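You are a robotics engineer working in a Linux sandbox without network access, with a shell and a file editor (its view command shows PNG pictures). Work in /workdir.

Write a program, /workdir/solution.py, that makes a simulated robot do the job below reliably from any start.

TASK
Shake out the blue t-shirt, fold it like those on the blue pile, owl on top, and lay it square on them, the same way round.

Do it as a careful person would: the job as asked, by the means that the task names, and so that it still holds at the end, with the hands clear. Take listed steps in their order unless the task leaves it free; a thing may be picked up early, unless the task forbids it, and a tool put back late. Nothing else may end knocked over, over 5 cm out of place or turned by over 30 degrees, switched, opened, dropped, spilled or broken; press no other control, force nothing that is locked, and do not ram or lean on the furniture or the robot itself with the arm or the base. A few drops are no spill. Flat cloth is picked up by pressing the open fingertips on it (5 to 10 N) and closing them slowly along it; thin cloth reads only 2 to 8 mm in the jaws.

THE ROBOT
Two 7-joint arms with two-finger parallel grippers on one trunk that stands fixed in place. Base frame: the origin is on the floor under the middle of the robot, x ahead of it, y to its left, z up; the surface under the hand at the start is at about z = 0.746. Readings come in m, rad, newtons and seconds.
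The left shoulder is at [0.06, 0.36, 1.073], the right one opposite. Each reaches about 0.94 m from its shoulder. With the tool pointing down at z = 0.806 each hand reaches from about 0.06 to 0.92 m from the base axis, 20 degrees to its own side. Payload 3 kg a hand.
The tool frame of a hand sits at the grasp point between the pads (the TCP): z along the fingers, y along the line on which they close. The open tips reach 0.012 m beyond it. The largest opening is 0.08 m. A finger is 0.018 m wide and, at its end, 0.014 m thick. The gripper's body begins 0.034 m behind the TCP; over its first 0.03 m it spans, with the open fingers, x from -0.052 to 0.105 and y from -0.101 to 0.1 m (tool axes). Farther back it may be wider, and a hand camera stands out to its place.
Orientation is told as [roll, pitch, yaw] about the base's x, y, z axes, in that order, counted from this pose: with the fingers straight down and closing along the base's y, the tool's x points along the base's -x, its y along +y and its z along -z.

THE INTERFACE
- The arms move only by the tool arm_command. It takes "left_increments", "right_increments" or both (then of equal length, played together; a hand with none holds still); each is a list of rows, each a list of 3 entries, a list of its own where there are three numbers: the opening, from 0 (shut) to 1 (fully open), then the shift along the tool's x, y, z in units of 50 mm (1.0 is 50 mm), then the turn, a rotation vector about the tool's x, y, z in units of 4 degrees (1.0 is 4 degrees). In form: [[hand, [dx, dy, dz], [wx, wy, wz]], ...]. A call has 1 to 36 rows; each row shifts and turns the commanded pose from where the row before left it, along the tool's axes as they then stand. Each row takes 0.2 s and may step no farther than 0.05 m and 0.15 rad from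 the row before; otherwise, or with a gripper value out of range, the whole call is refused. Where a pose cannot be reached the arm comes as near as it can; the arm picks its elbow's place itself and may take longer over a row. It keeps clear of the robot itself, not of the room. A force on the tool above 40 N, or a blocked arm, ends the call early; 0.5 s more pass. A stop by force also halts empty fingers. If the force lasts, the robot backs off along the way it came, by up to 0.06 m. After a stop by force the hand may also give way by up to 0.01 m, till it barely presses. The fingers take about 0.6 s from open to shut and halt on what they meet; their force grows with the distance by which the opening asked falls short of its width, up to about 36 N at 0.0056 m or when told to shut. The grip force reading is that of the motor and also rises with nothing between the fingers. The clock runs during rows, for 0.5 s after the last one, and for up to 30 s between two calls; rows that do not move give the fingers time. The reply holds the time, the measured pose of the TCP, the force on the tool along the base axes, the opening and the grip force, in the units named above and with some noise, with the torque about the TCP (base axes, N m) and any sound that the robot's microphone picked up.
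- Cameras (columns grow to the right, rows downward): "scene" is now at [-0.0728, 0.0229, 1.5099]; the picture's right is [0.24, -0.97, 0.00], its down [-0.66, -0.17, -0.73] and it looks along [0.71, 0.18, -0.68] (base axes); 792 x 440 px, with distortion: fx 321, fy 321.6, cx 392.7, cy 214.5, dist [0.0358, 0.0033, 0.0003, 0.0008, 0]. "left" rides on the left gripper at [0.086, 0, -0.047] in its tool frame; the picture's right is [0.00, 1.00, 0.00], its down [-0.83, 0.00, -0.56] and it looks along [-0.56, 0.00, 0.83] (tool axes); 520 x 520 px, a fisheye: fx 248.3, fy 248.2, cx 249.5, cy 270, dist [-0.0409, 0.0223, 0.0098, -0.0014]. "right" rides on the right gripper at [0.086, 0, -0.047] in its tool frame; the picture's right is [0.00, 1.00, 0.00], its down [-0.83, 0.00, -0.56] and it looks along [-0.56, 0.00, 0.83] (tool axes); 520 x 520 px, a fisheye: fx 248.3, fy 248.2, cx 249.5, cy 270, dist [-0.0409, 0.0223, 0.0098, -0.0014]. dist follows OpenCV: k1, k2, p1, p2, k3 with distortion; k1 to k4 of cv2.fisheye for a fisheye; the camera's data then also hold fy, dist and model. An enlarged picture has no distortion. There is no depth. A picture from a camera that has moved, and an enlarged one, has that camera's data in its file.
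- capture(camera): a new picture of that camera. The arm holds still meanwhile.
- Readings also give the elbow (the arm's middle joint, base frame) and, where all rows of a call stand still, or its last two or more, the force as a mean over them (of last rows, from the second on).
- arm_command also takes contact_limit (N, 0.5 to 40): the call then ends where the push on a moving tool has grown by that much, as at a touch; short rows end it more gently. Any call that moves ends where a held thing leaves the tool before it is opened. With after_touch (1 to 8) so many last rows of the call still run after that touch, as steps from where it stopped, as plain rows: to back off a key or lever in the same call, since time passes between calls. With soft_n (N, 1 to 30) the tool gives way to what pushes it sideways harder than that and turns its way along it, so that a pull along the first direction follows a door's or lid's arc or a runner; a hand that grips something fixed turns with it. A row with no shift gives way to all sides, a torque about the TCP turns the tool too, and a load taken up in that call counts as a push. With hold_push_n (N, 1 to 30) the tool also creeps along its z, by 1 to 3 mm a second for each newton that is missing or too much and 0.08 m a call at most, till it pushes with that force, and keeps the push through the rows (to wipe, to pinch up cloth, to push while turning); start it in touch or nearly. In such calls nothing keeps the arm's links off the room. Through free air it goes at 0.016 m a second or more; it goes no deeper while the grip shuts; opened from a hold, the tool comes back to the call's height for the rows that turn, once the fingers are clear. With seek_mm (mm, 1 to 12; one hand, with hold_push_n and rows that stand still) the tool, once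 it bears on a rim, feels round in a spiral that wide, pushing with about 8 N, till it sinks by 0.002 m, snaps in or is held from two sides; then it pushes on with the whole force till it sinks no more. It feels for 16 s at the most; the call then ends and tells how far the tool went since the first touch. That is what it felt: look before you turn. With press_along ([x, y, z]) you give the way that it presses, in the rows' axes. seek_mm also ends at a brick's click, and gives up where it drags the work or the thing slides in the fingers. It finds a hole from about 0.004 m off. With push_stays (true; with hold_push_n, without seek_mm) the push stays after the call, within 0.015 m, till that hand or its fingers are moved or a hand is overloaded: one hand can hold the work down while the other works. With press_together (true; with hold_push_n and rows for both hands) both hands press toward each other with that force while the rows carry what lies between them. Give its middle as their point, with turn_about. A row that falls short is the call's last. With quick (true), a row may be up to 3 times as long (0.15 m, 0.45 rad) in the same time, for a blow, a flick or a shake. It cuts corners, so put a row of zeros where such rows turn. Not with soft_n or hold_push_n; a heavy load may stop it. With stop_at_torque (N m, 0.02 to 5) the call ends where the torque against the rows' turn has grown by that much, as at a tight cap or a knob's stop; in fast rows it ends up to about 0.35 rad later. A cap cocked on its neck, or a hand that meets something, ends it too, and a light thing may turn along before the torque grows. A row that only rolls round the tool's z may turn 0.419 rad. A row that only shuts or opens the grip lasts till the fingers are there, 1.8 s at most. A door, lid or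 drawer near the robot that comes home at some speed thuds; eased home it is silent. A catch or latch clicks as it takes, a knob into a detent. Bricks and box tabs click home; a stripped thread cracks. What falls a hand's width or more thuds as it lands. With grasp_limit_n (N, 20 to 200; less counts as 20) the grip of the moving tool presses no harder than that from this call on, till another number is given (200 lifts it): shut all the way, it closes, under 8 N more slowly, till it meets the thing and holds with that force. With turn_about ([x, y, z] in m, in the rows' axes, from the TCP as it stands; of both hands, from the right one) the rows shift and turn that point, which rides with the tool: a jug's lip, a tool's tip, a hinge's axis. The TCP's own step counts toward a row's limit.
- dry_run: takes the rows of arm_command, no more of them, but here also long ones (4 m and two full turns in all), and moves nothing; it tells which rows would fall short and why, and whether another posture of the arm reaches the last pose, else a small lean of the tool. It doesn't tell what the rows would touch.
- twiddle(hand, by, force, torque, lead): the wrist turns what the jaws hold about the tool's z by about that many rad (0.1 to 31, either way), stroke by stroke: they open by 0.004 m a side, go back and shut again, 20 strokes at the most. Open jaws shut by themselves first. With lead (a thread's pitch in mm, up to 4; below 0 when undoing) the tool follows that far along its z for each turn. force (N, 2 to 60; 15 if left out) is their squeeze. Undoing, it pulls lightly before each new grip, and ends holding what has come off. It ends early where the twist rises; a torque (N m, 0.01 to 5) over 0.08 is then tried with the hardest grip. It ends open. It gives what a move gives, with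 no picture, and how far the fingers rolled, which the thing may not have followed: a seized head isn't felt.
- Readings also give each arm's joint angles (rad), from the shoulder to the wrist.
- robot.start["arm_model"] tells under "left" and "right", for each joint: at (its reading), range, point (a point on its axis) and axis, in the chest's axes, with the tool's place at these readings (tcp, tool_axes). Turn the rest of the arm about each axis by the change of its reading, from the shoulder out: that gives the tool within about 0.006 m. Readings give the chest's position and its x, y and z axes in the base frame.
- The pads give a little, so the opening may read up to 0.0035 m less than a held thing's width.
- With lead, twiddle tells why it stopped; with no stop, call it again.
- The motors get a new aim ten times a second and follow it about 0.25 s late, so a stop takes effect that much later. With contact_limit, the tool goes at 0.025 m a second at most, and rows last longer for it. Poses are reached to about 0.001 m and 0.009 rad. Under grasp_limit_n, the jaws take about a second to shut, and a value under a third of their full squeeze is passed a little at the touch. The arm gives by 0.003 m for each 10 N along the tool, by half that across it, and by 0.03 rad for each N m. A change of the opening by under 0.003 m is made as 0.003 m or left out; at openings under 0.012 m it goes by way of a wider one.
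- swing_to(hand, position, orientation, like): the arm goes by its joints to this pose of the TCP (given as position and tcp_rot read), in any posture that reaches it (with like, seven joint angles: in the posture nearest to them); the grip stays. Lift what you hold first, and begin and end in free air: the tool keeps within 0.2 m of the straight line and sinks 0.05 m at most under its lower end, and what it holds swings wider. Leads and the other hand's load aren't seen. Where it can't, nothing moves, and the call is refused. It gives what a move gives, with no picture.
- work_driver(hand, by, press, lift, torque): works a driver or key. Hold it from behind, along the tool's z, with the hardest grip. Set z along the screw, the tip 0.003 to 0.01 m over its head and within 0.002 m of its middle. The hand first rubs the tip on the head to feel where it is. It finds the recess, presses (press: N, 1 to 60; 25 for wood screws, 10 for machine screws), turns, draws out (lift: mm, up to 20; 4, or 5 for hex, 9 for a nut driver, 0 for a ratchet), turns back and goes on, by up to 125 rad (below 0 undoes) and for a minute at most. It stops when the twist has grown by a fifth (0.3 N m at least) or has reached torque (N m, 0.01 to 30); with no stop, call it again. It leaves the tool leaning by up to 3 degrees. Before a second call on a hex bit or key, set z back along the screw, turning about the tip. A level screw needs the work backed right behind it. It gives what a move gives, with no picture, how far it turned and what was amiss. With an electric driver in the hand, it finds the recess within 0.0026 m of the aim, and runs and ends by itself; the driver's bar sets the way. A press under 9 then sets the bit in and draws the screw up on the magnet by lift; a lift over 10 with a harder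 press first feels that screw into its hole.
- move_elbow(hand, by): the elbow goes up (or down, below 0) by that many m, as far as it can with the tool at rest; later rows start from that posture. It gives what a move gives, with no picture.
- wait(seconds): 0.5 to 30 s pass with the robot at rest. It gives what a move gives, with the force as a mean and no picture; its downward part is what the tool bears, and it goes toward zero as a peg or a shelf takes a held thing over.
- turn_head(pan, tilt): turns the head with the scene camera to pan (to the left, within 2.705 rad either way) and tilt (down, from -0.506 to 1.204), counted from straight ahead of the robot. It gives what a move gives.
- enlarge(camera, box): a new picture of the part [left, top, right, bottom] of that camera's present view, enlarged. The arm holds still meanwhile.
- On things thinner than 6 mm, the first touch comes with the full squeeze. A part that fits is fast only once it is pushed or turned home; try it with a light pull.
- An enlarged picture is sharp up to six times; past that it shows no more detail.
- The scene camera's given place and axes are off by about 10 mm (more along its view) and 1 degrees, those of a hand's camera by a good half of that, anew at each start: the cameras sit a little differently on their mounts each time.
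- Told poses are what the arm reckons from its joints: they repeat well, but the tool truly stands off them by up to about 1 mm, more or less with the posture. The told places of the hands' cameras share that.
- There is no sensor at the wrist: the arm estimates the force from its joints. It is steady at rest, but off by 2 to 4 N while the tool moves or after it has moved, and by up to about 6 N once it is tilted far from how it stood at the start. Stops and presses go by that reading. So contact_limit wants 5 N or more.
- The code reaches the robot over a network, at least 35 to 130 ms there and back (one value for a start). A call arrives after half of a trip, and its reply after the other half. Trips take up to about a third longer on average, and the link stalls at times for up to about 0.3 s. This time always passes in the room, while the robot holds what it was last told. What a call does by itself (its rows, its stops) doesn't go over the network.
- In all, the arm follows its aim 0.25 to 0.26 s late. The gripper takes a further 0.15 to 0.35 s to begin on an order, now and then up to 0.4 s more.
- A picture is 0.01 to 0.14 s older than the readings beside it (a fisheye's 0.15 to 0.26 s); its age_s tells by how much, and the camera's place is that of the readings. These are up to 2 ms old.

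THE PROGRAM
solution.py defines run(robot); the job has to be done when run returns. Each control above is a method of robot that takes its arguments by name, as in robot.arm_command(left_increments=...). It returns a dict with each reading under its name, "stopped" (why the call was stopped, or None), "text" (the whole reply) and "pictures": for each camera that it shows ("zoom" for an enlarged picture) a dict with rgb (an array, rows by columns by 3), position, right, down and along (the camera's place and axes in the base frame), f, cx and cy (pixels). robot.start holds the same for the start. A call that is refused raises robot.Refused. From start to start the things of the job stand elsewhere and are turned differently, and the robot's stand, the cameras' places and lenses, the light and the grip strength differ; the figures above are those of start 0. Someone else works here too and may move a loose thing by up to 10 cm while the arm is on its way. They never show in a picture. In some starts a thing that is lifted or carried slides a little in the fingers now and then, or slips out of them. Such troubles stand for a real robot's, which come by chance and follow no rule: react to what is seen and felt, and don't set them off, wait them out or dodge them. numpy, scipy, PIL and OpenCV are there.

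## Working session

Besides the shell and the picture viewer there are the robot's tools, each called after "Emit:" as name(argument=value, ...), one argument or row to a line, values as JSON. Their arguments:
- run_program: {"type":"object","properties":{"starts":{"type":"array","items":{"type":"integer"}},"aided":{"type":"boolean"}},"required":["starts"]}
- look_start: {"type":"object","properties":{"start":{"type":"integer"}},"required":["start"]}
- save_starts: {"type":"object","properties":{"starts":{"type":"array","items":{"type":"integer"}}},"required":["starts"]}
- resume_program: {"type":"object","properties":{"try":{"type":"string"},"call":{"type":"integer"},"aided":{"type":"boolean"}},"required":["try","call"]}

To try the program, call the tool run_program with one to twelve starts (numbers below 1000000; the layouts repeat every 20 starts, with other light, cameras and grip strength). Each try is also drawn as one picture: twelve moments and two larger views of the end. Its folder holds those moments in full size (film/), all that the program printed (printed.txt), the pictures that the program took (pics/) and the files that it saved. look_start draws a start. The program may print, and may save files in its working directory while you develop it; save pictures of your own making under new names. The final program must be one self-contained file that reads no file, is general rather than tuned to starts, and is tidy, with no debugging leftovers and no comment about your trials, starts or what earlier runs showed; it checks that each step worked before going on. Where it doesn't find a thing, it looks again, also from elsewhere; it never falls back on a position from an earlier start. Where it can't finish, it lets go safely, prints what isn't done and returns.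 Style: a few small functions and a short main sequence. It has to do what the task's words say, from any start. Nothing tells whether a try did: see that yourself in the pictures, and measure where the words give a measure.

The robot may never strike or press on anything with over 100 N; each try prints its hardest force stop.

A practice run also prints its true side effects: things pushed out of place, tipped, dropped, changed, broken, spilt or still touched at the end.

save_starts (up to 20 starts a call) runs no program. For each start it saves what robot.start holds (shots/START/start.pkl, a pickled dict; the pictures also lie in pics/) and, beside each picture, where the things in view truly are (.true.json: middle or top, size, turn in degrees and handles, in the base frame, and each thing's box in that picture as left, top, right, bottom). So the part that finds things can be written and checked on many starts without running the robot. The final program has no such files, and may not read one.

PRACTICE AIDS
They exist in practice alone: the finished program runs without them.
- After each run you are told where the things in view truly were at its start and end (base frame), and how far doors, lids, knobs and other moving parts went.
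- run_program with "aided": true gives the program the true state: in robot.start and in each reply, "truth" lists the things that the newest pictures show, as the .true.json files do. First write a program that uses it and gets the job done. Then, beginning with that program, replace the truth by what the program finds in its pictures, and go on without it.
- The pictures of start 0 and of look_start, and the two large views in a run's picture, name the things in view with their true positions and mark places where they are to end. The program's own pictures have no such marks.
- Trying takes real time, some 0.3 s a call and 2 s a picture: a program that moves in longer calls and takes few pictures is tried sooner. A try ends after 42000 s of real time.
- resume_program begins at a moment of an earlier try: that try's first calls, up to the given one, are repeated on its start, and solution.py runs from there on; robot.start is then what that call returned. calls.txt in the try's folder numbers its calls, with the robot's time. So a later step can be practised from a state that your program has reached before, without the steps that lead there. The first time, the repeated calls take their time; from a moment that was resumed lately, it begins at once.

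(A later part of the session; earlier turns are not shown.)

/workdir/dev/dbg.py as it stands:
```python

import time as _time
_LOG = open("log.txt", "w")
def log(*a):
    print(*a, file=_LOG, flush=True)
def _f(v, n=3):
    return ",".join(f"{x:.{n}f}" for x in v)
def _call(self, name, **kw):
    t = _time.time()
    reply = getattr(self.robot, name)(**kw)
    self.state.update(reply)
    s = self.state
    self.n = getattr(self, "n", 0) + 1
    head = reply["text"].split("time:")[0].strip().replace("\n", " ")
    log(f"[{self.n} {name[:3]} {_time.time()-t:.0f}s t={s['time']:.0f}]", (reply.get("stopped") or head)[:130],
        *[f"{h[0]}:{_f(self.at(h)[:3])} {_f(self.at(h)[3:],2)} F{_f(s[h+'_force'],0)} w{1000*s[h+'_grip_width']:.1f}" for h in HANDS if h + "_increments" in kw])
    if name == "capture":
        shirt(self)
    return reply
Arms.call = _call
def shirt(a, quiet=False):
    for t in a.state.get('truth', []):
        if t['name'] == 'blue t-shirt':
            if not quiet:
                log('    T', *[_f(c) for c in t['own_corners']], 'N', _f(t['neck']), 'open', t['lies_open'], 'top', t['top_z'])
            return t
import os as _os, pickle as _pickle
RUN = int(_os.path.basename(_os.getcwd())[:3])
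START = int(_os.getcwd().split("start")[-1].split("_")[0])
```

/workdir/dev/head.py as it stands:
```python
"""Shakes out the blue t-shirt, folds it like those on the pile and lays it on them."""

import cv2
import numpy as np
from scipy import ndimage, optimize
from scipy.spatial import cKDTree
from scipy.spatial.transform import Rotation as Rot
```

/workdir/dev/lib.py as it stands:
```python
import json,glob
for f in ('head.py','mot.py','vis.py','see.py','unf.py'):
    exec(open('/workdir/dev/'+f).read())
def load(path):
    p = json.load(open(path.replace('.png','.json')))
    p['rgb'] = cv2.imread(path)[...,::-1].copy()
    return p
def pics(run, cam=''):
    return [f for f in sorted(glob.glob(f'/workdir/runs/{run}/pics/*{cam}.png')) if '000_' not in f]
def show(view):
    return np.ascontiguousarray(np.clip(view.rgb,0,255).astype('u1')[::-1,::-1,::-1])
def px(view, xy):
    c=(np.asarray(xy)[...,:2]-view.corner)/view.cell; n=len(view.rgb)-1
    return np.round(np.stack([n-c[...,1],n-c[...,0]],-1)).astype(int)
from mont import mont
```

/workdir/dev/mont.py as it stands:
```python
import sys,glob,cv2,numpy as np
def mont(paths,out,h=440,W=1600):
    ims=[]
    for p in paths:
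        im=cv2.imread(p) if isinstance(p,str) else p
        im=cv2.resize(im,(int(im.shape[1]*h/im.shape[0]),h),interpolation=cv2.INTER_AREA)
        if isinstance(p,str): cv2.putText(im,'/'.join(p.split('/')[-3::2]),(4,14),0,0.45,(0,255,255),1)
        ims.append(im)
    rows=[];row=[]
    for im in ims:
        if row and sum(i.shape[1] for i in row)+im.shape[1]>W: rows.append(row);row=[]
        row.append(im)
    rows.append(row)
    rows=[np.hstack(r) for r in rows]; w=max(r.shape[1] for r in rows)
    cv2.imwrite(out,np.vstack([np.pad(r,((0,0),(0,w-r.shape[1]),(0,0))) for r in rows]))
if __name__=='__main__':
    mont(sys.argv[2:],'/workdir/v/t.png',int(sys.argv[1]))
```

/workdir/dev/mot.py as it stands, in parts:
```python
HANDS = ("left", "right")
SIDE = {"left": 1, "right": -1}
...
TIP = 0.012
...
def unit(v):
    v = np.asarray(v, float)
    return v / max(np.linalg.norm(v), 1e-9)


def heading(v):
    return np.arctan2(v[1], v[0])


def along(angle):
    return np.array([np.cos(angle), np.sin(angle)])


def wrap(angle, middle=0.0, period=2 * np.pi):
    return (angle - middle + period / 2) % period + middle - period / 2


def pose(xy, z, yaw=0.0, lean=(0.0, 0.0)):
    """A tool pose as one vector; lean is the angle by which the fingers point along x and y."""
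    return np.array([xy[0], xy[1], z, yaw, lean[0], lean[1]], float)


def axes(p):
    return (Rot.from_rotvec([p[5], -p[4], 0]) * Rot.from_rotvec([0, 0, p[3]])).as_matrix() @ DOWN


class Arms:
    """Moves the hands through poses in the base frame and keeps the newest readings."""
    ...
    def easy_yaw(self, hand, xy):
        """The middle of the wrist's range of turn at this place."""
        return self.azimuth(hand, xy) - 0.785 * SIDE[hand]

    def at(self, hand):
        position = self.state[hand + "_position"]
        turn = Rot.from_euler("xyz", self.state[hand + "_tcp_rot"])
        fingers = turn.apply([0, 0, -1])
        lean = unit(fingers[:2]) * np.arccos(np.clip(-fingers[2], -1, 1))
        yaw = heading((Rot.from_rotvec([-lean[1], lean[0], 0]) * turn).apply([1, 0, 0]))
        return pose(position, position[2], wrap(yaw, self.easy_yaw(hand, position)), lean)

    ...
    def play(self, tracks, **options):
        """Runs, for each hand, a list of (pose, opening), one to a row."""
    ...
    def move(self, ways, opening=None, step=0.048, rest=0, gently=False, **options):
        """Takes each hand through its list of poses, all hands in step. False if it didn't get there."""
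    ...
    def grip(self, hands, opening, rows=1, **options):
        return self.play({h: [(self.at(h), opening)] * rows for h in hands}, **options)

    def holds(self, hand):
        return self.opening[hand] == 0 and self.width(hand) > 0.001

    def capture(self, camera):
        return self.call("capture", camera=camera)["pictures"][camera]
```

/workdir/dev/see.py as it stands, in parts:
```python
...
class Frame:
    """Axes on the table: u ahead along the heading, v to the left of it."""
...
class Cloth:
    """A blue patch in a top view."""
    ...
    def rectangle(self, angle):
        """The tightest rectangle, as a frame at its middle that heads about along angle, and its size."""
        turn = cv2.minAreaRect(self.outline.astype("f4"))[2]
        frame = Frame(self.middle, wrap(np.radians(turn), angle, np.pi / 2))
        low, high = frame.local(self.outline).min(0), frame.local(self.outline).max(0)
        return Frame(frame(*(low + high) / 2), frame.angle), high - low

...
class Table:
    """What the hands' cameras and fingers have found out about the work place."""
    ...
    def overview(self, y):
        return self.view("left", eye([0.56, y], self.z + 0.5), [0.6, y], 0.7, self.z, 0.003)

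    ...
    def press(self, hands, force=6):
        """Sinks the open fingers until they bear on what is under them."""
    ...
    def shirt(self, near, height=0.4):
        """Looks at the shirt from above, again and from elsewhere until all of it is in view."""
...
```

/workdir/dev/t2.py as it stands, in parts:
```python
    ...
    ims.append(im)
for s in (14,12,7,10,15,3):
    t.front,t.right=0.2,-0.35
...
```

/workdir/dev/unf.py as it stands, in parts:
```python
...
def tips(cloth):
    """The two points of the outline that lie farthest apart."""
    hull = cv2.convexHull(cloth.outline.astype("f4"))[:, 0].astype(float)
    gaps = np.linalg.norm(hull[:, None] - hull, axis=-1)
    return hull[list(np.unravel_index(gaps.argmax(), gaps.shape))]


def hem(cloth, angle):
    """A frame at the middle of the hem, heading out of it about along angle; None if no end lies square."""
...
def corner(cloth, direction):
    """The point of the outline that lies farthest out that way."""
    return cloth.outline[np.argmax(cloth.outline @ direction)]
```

View /workdir/v/t.png

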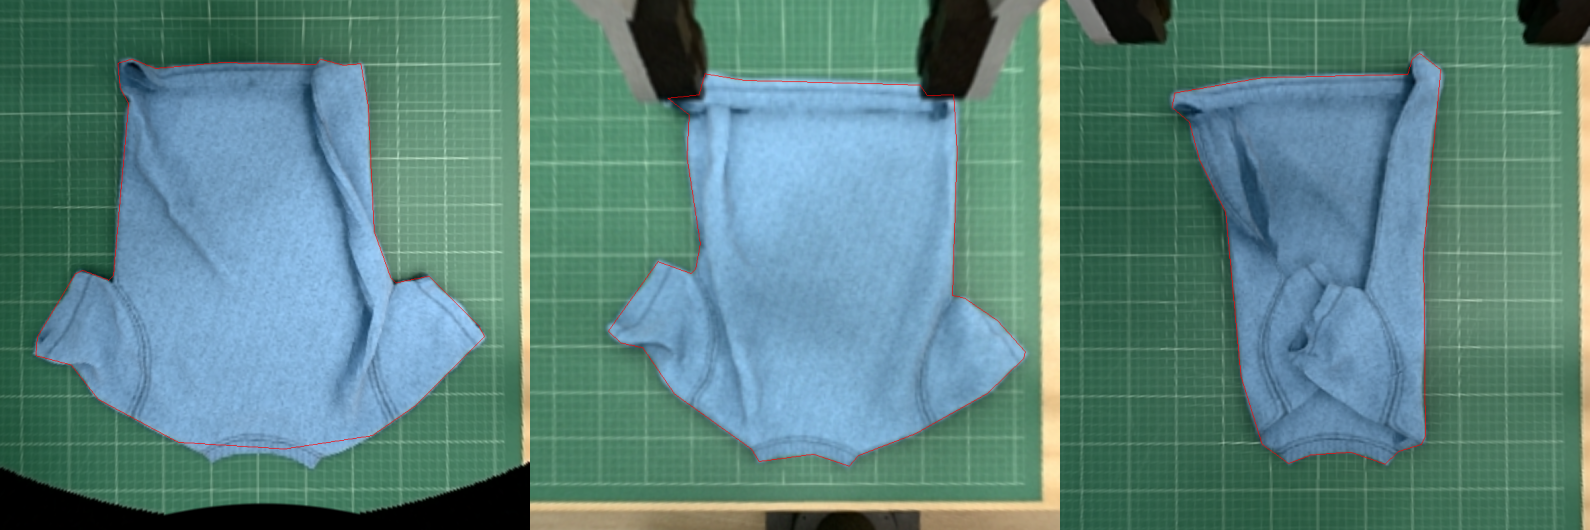

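```bash
cd /workdir/dev; sed -i 's/(14,12,7,10,15,3)/(14,12,7,10,15)/' t2.py; sed -i 's/\[0.6, y\], 0.7, self.z/[0.6, y], 0.8, self.z/' see.py; python3 t2.py >/dev/null
```

```text
(no output)
```

View /workdir/v/t.png

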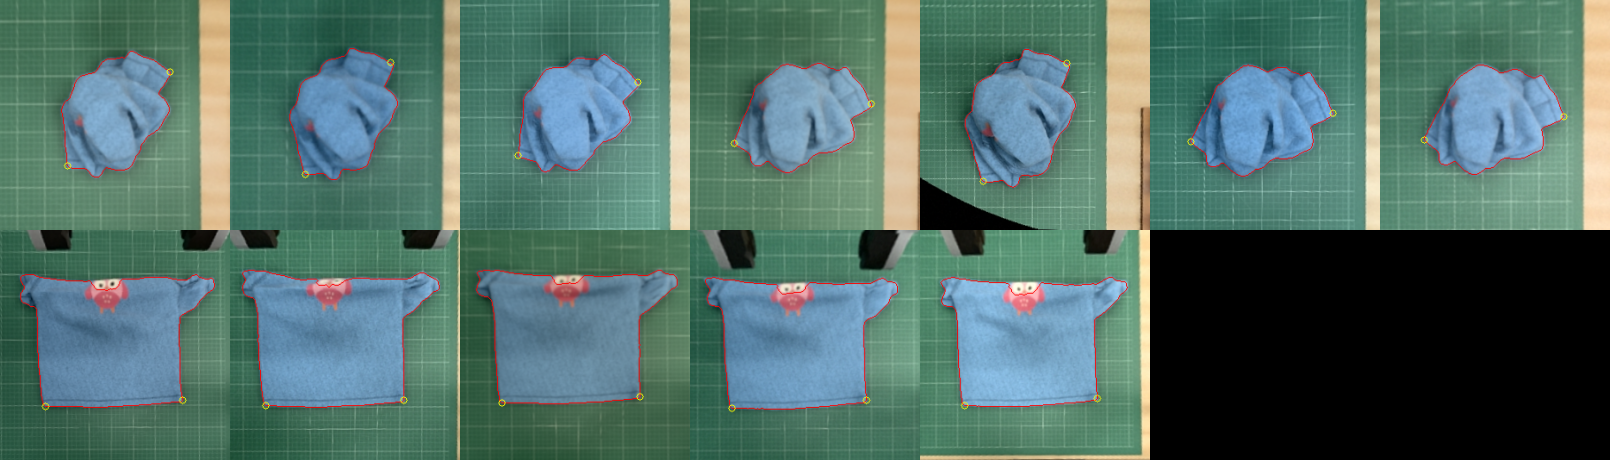

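```bash
cd /workdir/dev; python3 - <<'E'
s=open('dbg.py').read()
s=s.replace('''w{1000*s[h+'_grip_width']:.1f}"''','''w{1000*s[h+'_grip_width']:.1f} e{s[h+'_elbow'][2]:.2f}"''')
s+='''
_n = [0]
def snap(cloth, name="", pts=(), lines=()):
    v = cloth.view
    im = np.ascontiguousarray(np.clip(v.rgb, 0, 255).astype("u1")[::-1, ::-1, ::-1])
    def px(xy):
        c = (np.asarray(xy)[..., :2] - v.corner) / v.cell; n = len(v.rgb) - 1
        return np.round(np.stack([n - c[..., 1], n - c[..., 0]], -1)).astype(int)
    for p in pts:
        cv2.circle(im, px(p), 3, (0, 255, 255))
    for l in lines:
        cv2.polylines(im, [px(np.array(l))], False, (0, 0, 255))
    c = px(cloth.middle); r = int(0.27 / v.cell)
    im = np.pad(im, ((r, r), (r, r), (0, 0)))[c[1]:c[1] + 2 * r, c[0]:c[0] + 2 * r].copy()
    _n[0] += 1
    cv2.putText(im, f"{START} {name}", (4, 22), 0, 0.7, (255, 255, 255), 2)
    cv2.imwrite(f"snap{_n[0]:02d}_{name.split(' ')[0]}.png", im)
    log("snap", _n[0], name)
'''
open('dbg.py','w').write(s)
E
cat > e8.py <<'E'

def work_frame(table):
    collar = np.array([table.front + 0.06, max(table.right + 0.22, 0.0)])
    reach = np.linalg.norm(collar + [0.39, -0.07] - table.arms.shoulder["right"][:2])
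    return Frame(collar, -np.clip((reach - 0.79) / 0.27, 0, 0.2))

def grab(table, spots, opening=0.045, slide=None):
    arms = table.arms
    arms.move({h: [np.r_[arms.at(h)[:2], max(arms.at(h)[2], table.z + 0.16), arms.at(h)[3:]], pose(xy, table.z + 0.16, yaw), pose(xy, table.z + 0.04, yaw), pose(xy, table.z + 0.021, yaw)] for h, (xy, yaw) in spots.items()}, opening)
    table.press(list(spots))
    if slide:
        arms.play({h: [(arms.at(h) + np.r_[slide[h] * s * opening / 2, 0, 0, 0, 0], max(opening * (1 - s), 0.013)) for s in np.linspace(0, 1, 7)[1:]] for h in spots})
    arms.grip(spots, 0.0)
    return all(arms.holds(h) for h in spots)

def carry(table, frame, half, yaws, way, **options):
    return table.arms.move({h: [pose(frame(u, SIDE[h] * half), table.z + TIP + height, frame.angle + yaws[h]) for u, height in way] for h in HANDS}, **options)

def tip_spot(cloth, tip):
    return cloth.inside[np.linalg.norm(cloth.inside - tip, axis=1) < 0.028].mean(0)

def shake(table, frame, half, yaws, u, height):
    carry(table, frame, half, yaws, [(u + 0.02, height + 0.13)] * 2 + [(u - 0.02, height)] * 2 + [(u + 0.02, height + 0.13)] * 2 + [(u, height)] * 2, quick=True, step=0.145)

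def run(robot):
    arms = Arms(robot)
    table = Table(arms)
    pile = max((c for c in table.patches if c.shows_owl), key=Cloth.squareness)
    table.pile = pile.rectangle(0)[0]
    near = min((c for c in table.patches if c is not pile), key=lambda c: np.linalg.norm(c.middle - table.bare)).middle
    frame = work_frame(table)
    k = START % 12
    H, L = k % 4, k // 4
    log("frame", frame.origin, frame.angle, "z", table.z, "H", H, "L", L)
    for attempt in range(3):
        cloth = table.shirt(near, 0.33)
        near = cloth.middle
        a, b = sorted(tips(cloth), key=lambda p: p[1] - 0.5 * p[0])
        snap(cloth, "heap", [a, b])
        out = heading(a - b)
        A, B = tip_spot(cloth, a), tip_spot(cloth, b)
        away = A - arms.shoulder["right"][:2]
        if np.linalg.norm(away) > 0.8:
            yaw = wrap(out, arms.easy_yaw("left", A), np.pi)
            grab(table, {"left": (A, yaw)})
            goal = A - unit(away) * max(np.linalg.norm(away) - 0.75, 0.08)
            turn = wrap(heading(goal - near) - out)
            arms.move({"left": [pose(A + 0.015 * along(out), table.z + 0.04, yaw), pose((A + goal) / 2 + 0.02 * along(out), table.z + 0.04, yaw + turn / 2), pose(goal, table.z + 0.022, yaw + turn)]})
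            arms.grip(["left"], 0.045)
            continue
        spots = {"right": (A, wrap(out + np.pi, arms.easy_yaw("right", A))), "left": (B, wrap(out, arms.easy_yaw("left", B)))}
        arms.move({h: [pose(xy + SIDE[h] * -0.08 * along(out), table.z + 0.22, yaw)] for h, (xy, yaw) in spots.items()})
        if grab(table, spots):
            break
        arms.grip(HANDS, 0.045)
    yaws = {"left": -np.pi / 2, "right": np.pi / 2}
    arms.move({h: [arms.at(h) + np.r_[-SIDE[h] * 0.04 * along(out), 0.15, 0, 0, 0]] for h in HANDS})
    carry(table, frame, 0.2, yaws, [(0.3, 0.4)], gently=True)
    shake(table, frame, 0.2, yaws, 0.3, 0.38)
    carry(table, frame, 0.205, yaws, [(0.39, 0.34)], gently=True)
    carry(table, frame, 0.205, yaws, [(0.06, 0.02)], gently=True)
    log("holds", [arms.holds(h) for h in HANDS])
    arms.grip(HANDS, 0.05)
    cloth = table.shirt(frame(0.2, 0))
    end = hem(cloth, frame.angle)
    snap(cloth, f"lay1 H{H} L{L}")
    if end is None:
        return
    corners = {h: corner(cloth, along(end.angle + SIDE[h] * np.pi / 4)) for h in HANDS}
    end = Frame((corners["left"] + corners["right"]) / 2, heading(corners["left"] - corners["right"]) - np.pi / 2)
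    half = np.linalg.norm(corners["left"] - corners["right"]) / 2
    du, dv, turn = [(0.02, 0.016, 0), (0.014, 0.014, -np.pi / 4), (0.008, 0.014, -np.pi / 2), (0.02, 0.008, 0)][H]
    turn = {h: SIDE[h] * [0, np.pi / 4 - np.pi / 2, -np.pi / 2, 0][H] for h in HANDS}
    grab(table, {h: (end(-du, SIDE[h] * (half - dv)), end.angle + turn[h]) for h in HANDS}, slide={h: -SIDE[h] * end.axes[1] for h in HANDS} if H == 3 else None)
    half = np.linalg.norm((arms.at("left") - arms.at("right"))[:2]) / 2
    log("half", half)
    carry(table, frame, half, turn, [(0.28, 0.12), (0.12, 0.3)])
    carry(table, frame, half, turn, [(0.03, 0.47)], gently=True)
    if L == 2:
        shake(table, frame, half, turn, 0.03, 0.45)
    if L == 0:
        carry(table, frame, half, turn, [(-0.02, 0.44)], gently=True)
        arms.capture("scene")
        carry(table, frame, half, turn, [(0.395, 0.012)], gently=True)
    else:
        carry(table, frame, half, turn, [(-0.07, 0.43)], gently=True)
        arms.capture("scene")
        carry(table, frame, half, turn, [(0.01, 0.33), (0.1, 0.32), (0.3, 0.12)], step=0.035)
        carry(table, frame, half, turn, [(0.395, 0.012)], step=0.025)
    log("holds", [arms.holds(h) for h in HANDS])
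    arms.grip(HANDS, 0.045)
    cloth = table.shirt(frame(0.2, 0))
    snap(cloth, f"lay2 H{H} L{L}")
E
./build.sh head.py mot.py vis.py see.py unf.py dbg.py e8.py
```

```text
built
```

Emit:
run_program(
  starts=[0,1,2,3,4,5,6,7,8,9,10,11],
)

```text
start 0: the program ran to its end; ended at 135 s after 61 calls; force stops 0; side effects: none; picture: runs/012_start0/film.png
truly, at the start (base frame, m): blue t-shirt middle [0.692, 0.244, 0.774], its own corners (two of the hem, then the upper outer ends) [[0.616, 0.222, 0.743], [0.684, 0.246, 0.743], [0.762, 0.159, 0.743], [0.621, 0.307, 0.743]], the middle of its top edge [0.779, 0.241, 0.747], 20% lying open; spacer strip middle [0.662, -0.15, 0.755], turned -90.0 degrees; blue album page middle [0.612, -0.055, 0.756], turned -90.0 degrees; spacer strip middle [0.662, -0.2, 0.755], turned -90.0 degrees; purple album page middle [0.524, -0.055, 0.756], turned -90.0 degrees; yellow album page middle [0.7, -0.055, 0.756], turned -90.0 degrees; spacer strip middle [0.662, -0.25, 0.755], turned -90.0 degrees; album back cover middle [0.552, -0.25, 0.767], turned -90.0 degrees; album leaflet middle [0.913, -0.25, 0.873], turned -90.0 degrees
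truly, at the end (base frame, m): blue t-shirt middle [0.494, 0.267, 0.748], its own corners (two of the hem, then the upper outer ends) [[0.742, 0.363, 0.744], [0.664, 0.103, 0.745], [0.38, 0.149, 0.749], [0.425, 0.475, 0.743]], the middle of its top edge [0.308, 0.303, 0.744], 88% lying open; album back cover middle [0.552, -0.25, 0.767], turned -90.0 degrees; spacer strip middle [0.662, -0.25, 0.755], turned -90.0 degrees; spacer strip middle [0.662, -0.2, 0.755], turned -90.0 degrees; purple album page middle [0.524, -0.055, 0.756], turned -90.0 degrees; spacer strip middle [0.662, -0.15, 0.755], turned -90.0 degrees

start 1: the program ran to its end; ended at 139 s after 64 calls; force stops 0; side effects: none; picture: runs/012_start1/film.png
truly, at the start (base frame, m): blue t-shirt middle [0.709, 0.25, 0.774], its own corners (two of the hem, then the upper outer ends) [[0.632, 0.228, 0.743], [0.701, 0.252, 0.743], [0.779, 0.164, 0.743], [0.638, 0.313, 0.743]], the middle of its top edge [0.796, 0.246, 0.747], 20% lying open; purple album page middle [0.524, -0.055, 0.756], turned -90.0 degrees; blue album page middle [0.612, -0.055, 0.756], turned -90.0 degrees; spacer strip middle [0.662, -0.15, 0.755], turned -90.0 degrees; album back cover middle [0.552, -0.25, 0.767], turned -90.0 degrees; yellow album page middle [0.7, -0.055, 0.756], turned -90.0 degrees; spacer strip middle [0.662, -0.2, 0.755], turned -90.0 degrees; spacer strip middle [0.662, -0.25, 0.755], turned -90.0 degrees
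truly, at the end (base frame, m): blue t-shirt middle [0.497, 0.263, 0.749], its own corners (two of the hem, then the upper outer ends) [[0.731, 0.352, 0.745], [0.65, 0.123, 0.75], [0.393, 0.147, 0.747], [0.455, 0.466, 0.743]], the middle of its top edge [0.317, 0.302, 0.75], 87% lying open; album back cover middle [0.552, -0.25, 0.767], turned -90.0 degrees; spacer strip middle [0.662, -0.25, 0.755], turned -90.0 degrees; spacer strip middle [0.662, -0.2, 0.755], turned -90.0 degrees; purple album page middle [0.524, -0.055, 0.756], turned -90.0 degrees; spacer strip middle [0.662, -0.15, 0.755], turned -90.0 degrees

start 2: the program ran to its end; ended at 127 s after 61 calls; force stops 0; side effects: none; picture: runs/012_start2/film.png
truly, at the start (base frame, m): blue t-shirt middle [0.707, 0.176, 0.774], its own corners (two of the hem, then the upper outer ends) [[0.632, 0.15, 0.743], [0.7, 0.178, 0.743], [0.782, 0.095, 0.743], [0.633, 0.235, 0.743]], the middle of its top edge [0.794, 0.177, 0.747], 21% lying open; blue album page middle [0.612, -0.155, 0.756], turned -90.0 degrees; purple album page middle [0.524, -0.155, 0.756], turned -90.0 degrees; yellow album page middle [0.7, -0.155, 0.756], turned -90.0 degrees; spacer strip middle [0.662, -0.25, 0.755], turned -90.0 degrees; spacer strip middle [0.662, -0.3, 0.755], turned -90.0 degrees; spacer strip middle [0.662, -0.35, 0.755], turned -90.0 degrees; album back cover middle [0.552, -0.35, 0.767], turned -90.0 degrees
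truly, at the end (base frame, m): blue t-shirt middle [0.509, 0.188, 0.747], its own corners (two of the hem, then the upper outer ends) [[0.742, 0.33, 0.744], [0.715, 0.027, 0.744], [0.418, 0.023, 0.75], [0.396, 0.397, 0.748]], the middle of its top edge [0.321, 0.215, 0.744], 91% lying open; album back cover middle [0.552, -0.35, 0.767], turned -90.0 degrees; purple album page middle [0.524, -0.155, 0.756], turned -90.0 degrees; spacer strip middle [0.662, -0.35, 0.755], turned -90.0 degrees; spacer strip middle [0.662, -0.3, 0.755], turned -90.0 degrees; spacer strip middle [0.662, -0.25, 0.755], turned -90.0 degrees; blue album page middle [0.612, -0.155, 0.756], turned -90.0 degrees; yellow album page middle [0.7, -0.155, 0.756], turned -90.0 degrees

start 3: the program ran to its end; ended at 116 s after 55 calls; force stops 0; side effects: none; picture: runs/012_start3/film.png
truly, at the start (base frame, m): blue t-shirt middle [0.691, -0.021, 0.774], its own corners (two of the hem, then the upper outer ends) [[0.613, -0.038, 0.743], [0.683, -0.019, 0.743], [0.754, -0.112, 0.743], [0.625, 0.047, 0.743]], the middle of its top edge [0.777, -0.031, 0.747], 20% lying open; purple album page middle [0.574, -0.305, 0.756], turned -90.0 degrees; blue album page middle [0.662, -0.305, 0.756], turned -90.0 degrees; yellow album page middle [0.75, -0.305, 0.756], turned -90.0 degrees; spacer strip middle [0.712, -0.4, 0.755], turned -90.0 degrees
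truly, at the end (base frame, m): blue t-shirt middle [0.556, 0.06, 0.747], its own corners (two of the hem, then the upper outer ends) [[0.779, 0.212, 0.752], [0.782, -0.086, 0.755], [0.474, -0.101, 0.749], [0.472, 0.22, 0.755]], the middle of its top edge [0.354, 0.053, 0.744], 92% lying open; purple album page middle [0.574, -0.305, 0.756], turned -90.0 degrees; album back cover middle [0.602, -0.5, 0.767], turned -90.0 degrees; blue album page middle [0.662, -0.305, 0.756], turned -90.0 degrees; spacer strip middle [0.712, -0.4, 0.755], turned -90.0 degrees; spacer strip middle [0.712, -0.45, 0.755], turned -90.0 degrees; spacer strip middle [0.712, -0.5, 0.755], turned -90.0 degrees; yellow album page middle [0.75, -0.305, 0.756], turned -90.0 degrees

start 4: the program ran to its end; ended at 131 s after 60 calls; force stops 0; side effects: none; picture: runs/012_start4/film.png
truly, at the start (base frame, m): blue t-shirt middle [0.684, 0.168, 0.774], its own corners (two of the hem, then the upper outer ends) [[0.612, 0.134, 0.743], [0.677, 0.169, 0.743], [0.767, 0.095, 0.743], [0.605, 0.219, 0.743]], the middle of its top edge [0.77, 0.178, 0.747], 20% lying open; purple album page middle [0.524, -0.155, 0.756], turned -90.0 degrees; blue album page middle [0.612, -0.155, 0.756], turned -90.0 degrees; yellow album page middle [0.7, -0.155, 0.756], turned -90.0 degrees; spacer strip middle [0.662, -0.25, 0.755], turned -90.0 degrees; spacer strip middle [0.662, -0.3, 0.755], turned -90.0 degrees; album back cover middle [0.552, -0.35, 0.767], turned -90.0 degrees; spacer strip middle [0.662, -0.35, 0.755], turned -90.0 degrees
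truly, at the end (base frame, m): blue t-shirt middle [0.515, 0.195, 0.747], its own corners (two of the hem, then the upper outer ends) [[0.752, 0.316, 0.753], [0.72, 0.021, 0.755], [0.421, 0.046, 0.748], [0.458, 0.354, 0.748]], the middle of its top edge [0.316, 0.213, 0.744], 92% lying open; album back cover middle [0.552, -0.35, 0.767], turned -90.0 degrees; purple album page middle [0.524, -0.155, 0.756], turned -90.0 degrees; spacer strip middle [0.662, -0.35, 0.755], turned -90.0 degrees; spacer strip middle [0.662, -0.3, 0.755], turned -90.0 degrees; spacer strip middle [0.662, -0.25, 0.755], turned -90.0 degrees; blue album page middle [0.612, -0.155, 0.756], turned -90.0 degrees; yellow album page middle [0.7, -0.155, 0.756], turned -90.0 degrees

start 5: the program ran to its end; ended at 113 s after 54 calls; force stops 0; side effects: none; picture: runs/012_start5/film.png
truly, at the start (base frame, m): blue t-shirt middle [0.683, 0.06, 0.774], its own corners (two of the hem, then the upper outer ends) [[0.604, 0.054, 0.743], [0.676, 0.064, 0.743], [0.735, -0.037, 0.743], [0.626, 0.136, 0.743]], the middle of its top edge [0.767, 0.04, 0.747], 21% lying open; blue album page middle [0.612, -0.255, 0.756], turned -90.0 degrees; purple album page middle [0.524, -0.255, 0.756], turned -90.0 degrees; yellow album page middle [0.7, -0.255, 0.756], turned -90.0 degrees; spacer strip middle [0.662, -0.35, 0.755], turned -90.0 degrees; spacer strip middle [0.662, -0.4, 0.755], turned -90.0 degrees; album back cover middle [0.552, -0.45, 0.767], turned -90.0 degrees; spacer strip middle [0.662, -0.45, 0.755], turned -90.0 degrees
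truly, at the end (base frame, m): blue t-shirt middle [0.519, 0.141, 0.747], its own corners (two of the hem, then the upper outer ends) [[0.726, 0.294, 0.744], [0.74, 0.006, 0.744], [0.443, -0.033, 0.749], [0.427, 0.317, 0.751]], the middle of its top edge [0.322, 0.132, 0.744], 94% lying open; purple album page middle [0.524, -0.255, 0.756], turned -90.0 degrees; album back cover middle [0.552, -0.45, 0.767], turned -90.0 degrees; blue album page middle [0.612, -0.255, 0.756], turned -90.0 degrees; spacer strip middle [0.662, -0.35, 0.755], turned -90.0 degrees; spacer strip middle [0.662, -0.4, 0.755], turned -90.0 degrees; spacer strip middle [0.662, -0.45, 0.755], turned -90.0 degrees; yellow album page middle [0.7, -0.255, 0.756], turned -90.0 degrees

start 6: the program ran to its end; ended at 130 s after 61 calls; force stops 0; side effects: none; picture: runs/012_start6/film.png
truly, at the start (base frame, m): blue t-shirt middle [0.728, 0.149, 0.774], its own corners (two of the hem, then the upper outer ends) [[0.649, 0.153, 0.743], [0.722, 0.154, 0.743], [0.767, 0.046, 0.743], [0.682, 0.232, 0.743]], the middle of its top edge [0.809, 0.118, 0.747], 21% lying open; blue album page middle [0.612, -0.155, 0.756], turned -90.0 degrees; yellow album page middle [0.7, -0.155, 0.756], turned -90.0 degrees; purple album page middle [0.524, -0.155, 0.756], turned -90.0 degrees; spacer strip middle [0.662, -0.25, 0.755], turned -90.0 degrees; spacer strip middle [0.662, -0.3, 0.755], turned -90.0 degrees; spacer strip middle [0.662, -0.35, 0.755], turned -90.0 degrees; album back cover middle [0.552, -0.35, 0.767], turned -90.0 degrees; album leaflet middle [0.913, -0.35, 0.873], turned -90.0 degrees
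truly, at the end (base frame, m): blue t-shirt middle [0.506, 0.194, 0.747], its own corners (two of the hem, then the upper outer ends) [[0.739, 0.333, 0.751], [0.698, 0.022, 0.757], [0.403, 0.045, 0.751], [0.424, 0.368, 0.751]], the middle of its top edge [0.308, 0.203, 0.744], 93% lying open; album back cover middle [0.552, -0.35, 0.767], turned -90.0 degrees; purple album page middle [0.524, -0.155, 0.756], turned -90.0 degrees; spacer strip middle [0.662, -0.35, 0.755], turned -90.0 degrees; spacer strip middle [0.662, -0.3, 0.755], turned -90.0 degrees; spacer strip middle [0.662, -0.25, 0.755], turned -90.0 degrees; blue album page middle [0.612, -0.155, 0.756], turned -90.0 degrees; yellow album page middle [0.7, -0.155, 0.756], turned -90.0 degrees

start 7: the program ran to its end; ended at 120 s after 56 calls; force stops 0; side effects: none; picture: runs/012_start7/film.png
truly, at the start (base frame, m): blue t-shirt middle [0.676, 0.016, 0.774], its own corners (two of the hem, then the upper outer ends) [[0.597, 0.012, 0.743], [0.669, 0.019, 0.743], [0.724, -0.084, 0.743], [0.622, 0.093, 0.743]], the middle of its top edge [0.76, -0.008, 0.747], 20% lying open; blue album page middle [0.612, -0.305, 0.756], turned -90.0 degrees; purple album page middle [0.524, -0.305, 0.756], turned -90.0 degrees; yellow album page middle [0.7, -0.305, 0.756], turned -90.0 degrees; spacer strip middle [0.662, -0.4, 0.755], turned -90.0 degrees; spacer strip middle [0.662, -0.45, 0.755], turned -90.0 degrees; album back cover middle [0.552, -0.5, 0.767], turned -90.0 degrees; spacer strip middle [0.662, -0.5, 0.755], turned -90.0 degrees
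truly, at the end (base frame, m): blue t-shirt middle [0.507, 0.053, 0.747], its own corners (two of the hem, then the upper outer ends) [[0.729, 0.195, 0.749], [0.732, -0.094, 0.751], [0.428, -0.103, 0.749], [0.434, 0.217, 0.756]], the middle of its top edge [0.308, 0.049, 0.744], 93% lying open; purple album page middle [0.524, -0.305, 0.756], turned -90.0 degrees; album back cover middle [0.552, -0.5, 0.767], turned -90.0 degrees; blue album page middle [0.612, -0.305, 0.756], turned -90.0 degrees; spacer strip middle [0.662, -0.4, 0.755], turned -90.0 degrees; spacer strip middle [0.662, -0.45, 0.755], turned -90.0 degrees; spacer strip middle [0.662, -0.5, 0.755], turned -90.0 degrees; yellow album page middle [0.7, -0.305, 0.756], turned -90.0 degrees

start 8: the program ran to its end; ended at 123 s after 58 calls; force stops 0; side effects: none; picture: runs/012_start8/film.png
truly, at the start (base frame, m): blue t-shirt middle [0.668, 0.059, 0.774], its own corners (two of the hem, then the upper outer ends) [[0.589, 0.053, 0.743], [0.661, 0.063, 0.743], [0.719, -0.038, 0.743], [0.611, 0.135, 0.743]], the middle of its top edge [0.752, 0.039, 0.747], 21% lying open; purple album page middle [0.524, -0.255, 0.756], turned -90.0 degrees; blue album page middle [0.612, -0.255, 0.756], turned -90.0 degrees; spacer strip middle [0.662, -0.35, 0.755], turned -90.0 degrees; yellow album page middle [0.7, -0.255, 0.756], turned -90.0 degrees; spacer strip middle [0.662, -0.4, 0.755], turned -90.0 degrees; album back cover middle [0.552, -0.45, 0.767], turned -90.0 degrees; spacer strip middle [0.662, -0.45, 0.755], turned -90.0 degrees; album leaflet middle [0.913, -0.45, 0.873], turned -90.0 degrees
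truly, at the end (base frame, m): blue t-shirt middle [0.506, 0.111, 0.747], its own corners (two of the hem, then the upper outer ends) [[0.735, 0.255, 0.744], [0.723, -0.042, 0.755], [0.426, -0.042, 0.75], [0.42, 0.259, 0.752]], the middle of its top edge [0.307, 0.111, 0.744], 91% lying open; purple album page middle [0.524, -0.255, 0.756], turned -90.0 degrees; album back cover middle [0.552, -0.45, 0.767], turned -90.0 degrees; blue album page middle [0.612, -0.255, 0.756], turned -90.0 degrees; spacer strip middle [0.662, -0.35, 0.755], turned -90.0 degrees; spacer strip middle [0.662, -0.4, 0.755], turned -90.0 degrees; spacer strip middle [0.662, -0.45, 0.755], turned -90.0 degrees; yellow album page middle [0.7, -0.255, 0.756], turned -90.0 degrees

start 9: the program ran to its end; ended at 118 s after 56 calls; force stops 0; side effects: none; picture: runs/012_start9/film.png
truly, at the start (base frame, m): blue t-shirt middle [0.676, 0.074, 0.774], its own corners (two of the hem, then the upper outer ends) [[0.597, 0.078, 0.743], [0.67, 0.079, 0.743], [0.715, -0.029, 0.743], [0.629, 0.156, 0.743]], the middle of its top edge [0.757, 0.043, 0.747], 20% lying open; purple album page middle [0.524, -0.255, 0.756], turned -90.0 degrees; blue album page middle [0.612, -0.255, 0.756], turned -90.0 degrees; yellow album page middle [0.7, -0.255, 0.756], turned -90.0 degrees; spacer strip middle [0.662, -0.35, 0.755], turned -90.0 degrees; spacer strip middle [0.662, -0.4, 0.755], turned -90.0 degrees; album back cover middle [0.552, -0.45, 0.767], turned -90.0 degrees; spacer strip middle [0.662, -0.45, 0.755], turned -90.0 degrees; yellow napkin middle [0.662, 0.634, 0.766], its own corners [[0.687, 0.73, 0.768], [0.654, 0.629, 0.742], [0.716, 0.534, 0.742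], [0.728, 0.7, 0.742]], 29% lying open
truly, at the end (base frame, m): blue t-shirt middle [0.509, 0.112, 0.747], its own corners (two of the hem, then the upper outer ends) [[0.728, 0.261, 0.75], [0.716, -0.04, 0.744], [0.428, -0.053, 0.746], [0.424, 0.275, 0.754]], the middle of its top edge [0.313, 0.111, 0.744], 93% lying open; purple album page middle [0.524, -0.255, 0.756], turned -90.0 degrees; album back cover middle [0.552, -0.45, 0.767], turned -90.0 degrees; blue album page middle [0.612, -0.255, 0.756], turned -90.0 degrees; spacer strip middle [0.662, -0.35, 0.755], turned -90.0 degrees; spacer strip middle [0.662, -0.4, 0.755], turned -90.0 degrees; spacer strip middle [0.662, -0.45, 0.755], turned -90.0 degrees; yellow album page middle [0.7, -0.255, 0.756], turned -90.0 degrees

start 10: the program ran to its end; ended at 121 s after 57 calls; force stops 0; side effects: none; picture: runs/012_start10/film.png
truly, at the start (base frame, m): blue t-shirt middle [0.679, 0.019, 0.774], its own corners (two of the hem, then the upper outer ends) [[0.6, 0.013, 0.743], [0.672, 0.022, 0.743], [0.73, -0.079, 0.743], [0.623, 0.095, 0.743]], the middle of its top edge [0.763, -0.003, 0.747], 21% lying open; blue album page middle [0.612, -0.305, 0.756], turned -90.0 degrees; purple album page middle [0.524, -0.305, 0.756], turned -90.0 degrees; yellow album page middle [0.7, -0.305, 0.756], turned -90.0 degrees; spacer strip middle [0.662, -0.4, 0.755], turned -90.0 degrees; spacer strip middle [0.662, -0.45, 0.755], turned -90.0 degrees; album back cover middle [0.552, -0.5, 0.767], turned -90.0 degrees; spacer strip middle [0.662, -0.5, 0.755], turned -90.0 degrees
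truly, at the end (base frame, m): blue t-shirt middle [0.502, 0.073, 0.747], its own corners (two of the hem, then the upper outer ends) [[0.72, 0.234, 0.75], [0.722, -0.075, 0.746], [0.419, -0.11, 0.743], [0.395, 0.221, 0.743]], the middle of its top edge [0.303, 0.069, 0.744], 94% lying open; purple album page middle [0.524, -0.305, 0.756], turned -90.0 degrees; album back cover middle [0.552, -0.5, 0.767], turned -90.0 degrees; blue album page middle [0.612, -0.305, 0.756], turned -90.0 degrees; spacer strip middle [0.662, -0.4, 0.755], turned -90.0 degrees; spacer strip middle [0.662, -0.45, 0.755], turned -90.0 degrees; spacer strip middle [0.662, -0.5, 0.755], turned -90.0 degrees; yellow album page middle [0.7, -0.305, 0.756], turned -90.0 degrees

start 11: the program ran to its end; ended at 132 s after 60 calls; force stops 0; side effects: none; picture: runs/012_start11/film.png
truly, at the start (base frame, m): blue t-shirt middle [0.724, 0.137, 0.774], its own corners (two of the hem, then the upper outer ends) [[0.646, 0.152, 0.743], [0.718, 0.142, 0.743], [0.748, 0.03, 0.743], [0.689, 0.225, 0.743]], the middle of its top edge [0.8, 0.095, 0.747], 20% lying open; purple album page middle [0.524, -0.155, 0.756], turned -90.0 degrees; blue album page middle [0.612, -0.155, 0.756], turned -90.0 degrees; spacer strip middle [0.662, -0.25, 0.755], turned -90.0 degrees; yellow album page middle [0.7, -0.155, 0.756], turned -90.0 degrees; spacer strip middle [0.662, -0.3, 0.755], turned -90.0 degrees; album back cover middle [0.552, -0.35, 0.767], turned -90.0 degrees; spacer strip middle [0.662, -0.35, 0.755], turned -90.0 degrees
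truly, at the end (base frame, m): blue t-shirt middle [0.49, 0.199, 0.747], its own corners (two of the hem, then the upper outer ends) [[0.724, 0.34, 0.75], [0.707, 0.04, 0.753], [0.4, 0.062, 0.749], [0.412, 0.339, 0.755]], the middle of its top edge [0.289, 0.206, 0.744], 91% lying open; album back cover middle [0.552, -0.35, 0.767], turned -90.0 degrees; purple album page middle [0.524, -0.155, 0.756], turned -90.0 degrees; spacer strip middle [0.662, -0.35, 0.755], turned -90.0 degrees; spacer strip middle [0.662, -0.3, 0.755], turned -90.0 degrees; spacer strip middle [0.662, -0.25, 0.755], turned -90.0 degrees; blue album page middle [0.612, -0.155, 0.756], turned -90.0 degrees; yellow album page middle [0.7, -0.155, 0.756], turned -90.0 degrees
```

```bash
cd /workdir/dev; cat > sn.py <<'E'
import sys,glob,re,cv2
from mont import mont
# sn.py RUN pattern height
run,pat,h=sys.argv[1],sys.argv[2],int(sys.argv[3])
ds=sorted(glob.glob(f'../runs/{run}_start*'),key=lambda d:int(d.split('start')[1]))
if len(sys.argv)>4: ds=[d for d in ds if d.split('start')[1] in sys.argv[4].split(',')]
ims=[cv2.imread(f) for d in ds for f in sorted(glob.glob(d+'/snap*.png')) if re.search(pat,f.split('/')[-1])]
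mont(ims,'/workdir/v/t.png',h,1620)
E
python3 sn.py 012 'lay' 268
```

```text
(no output)
```

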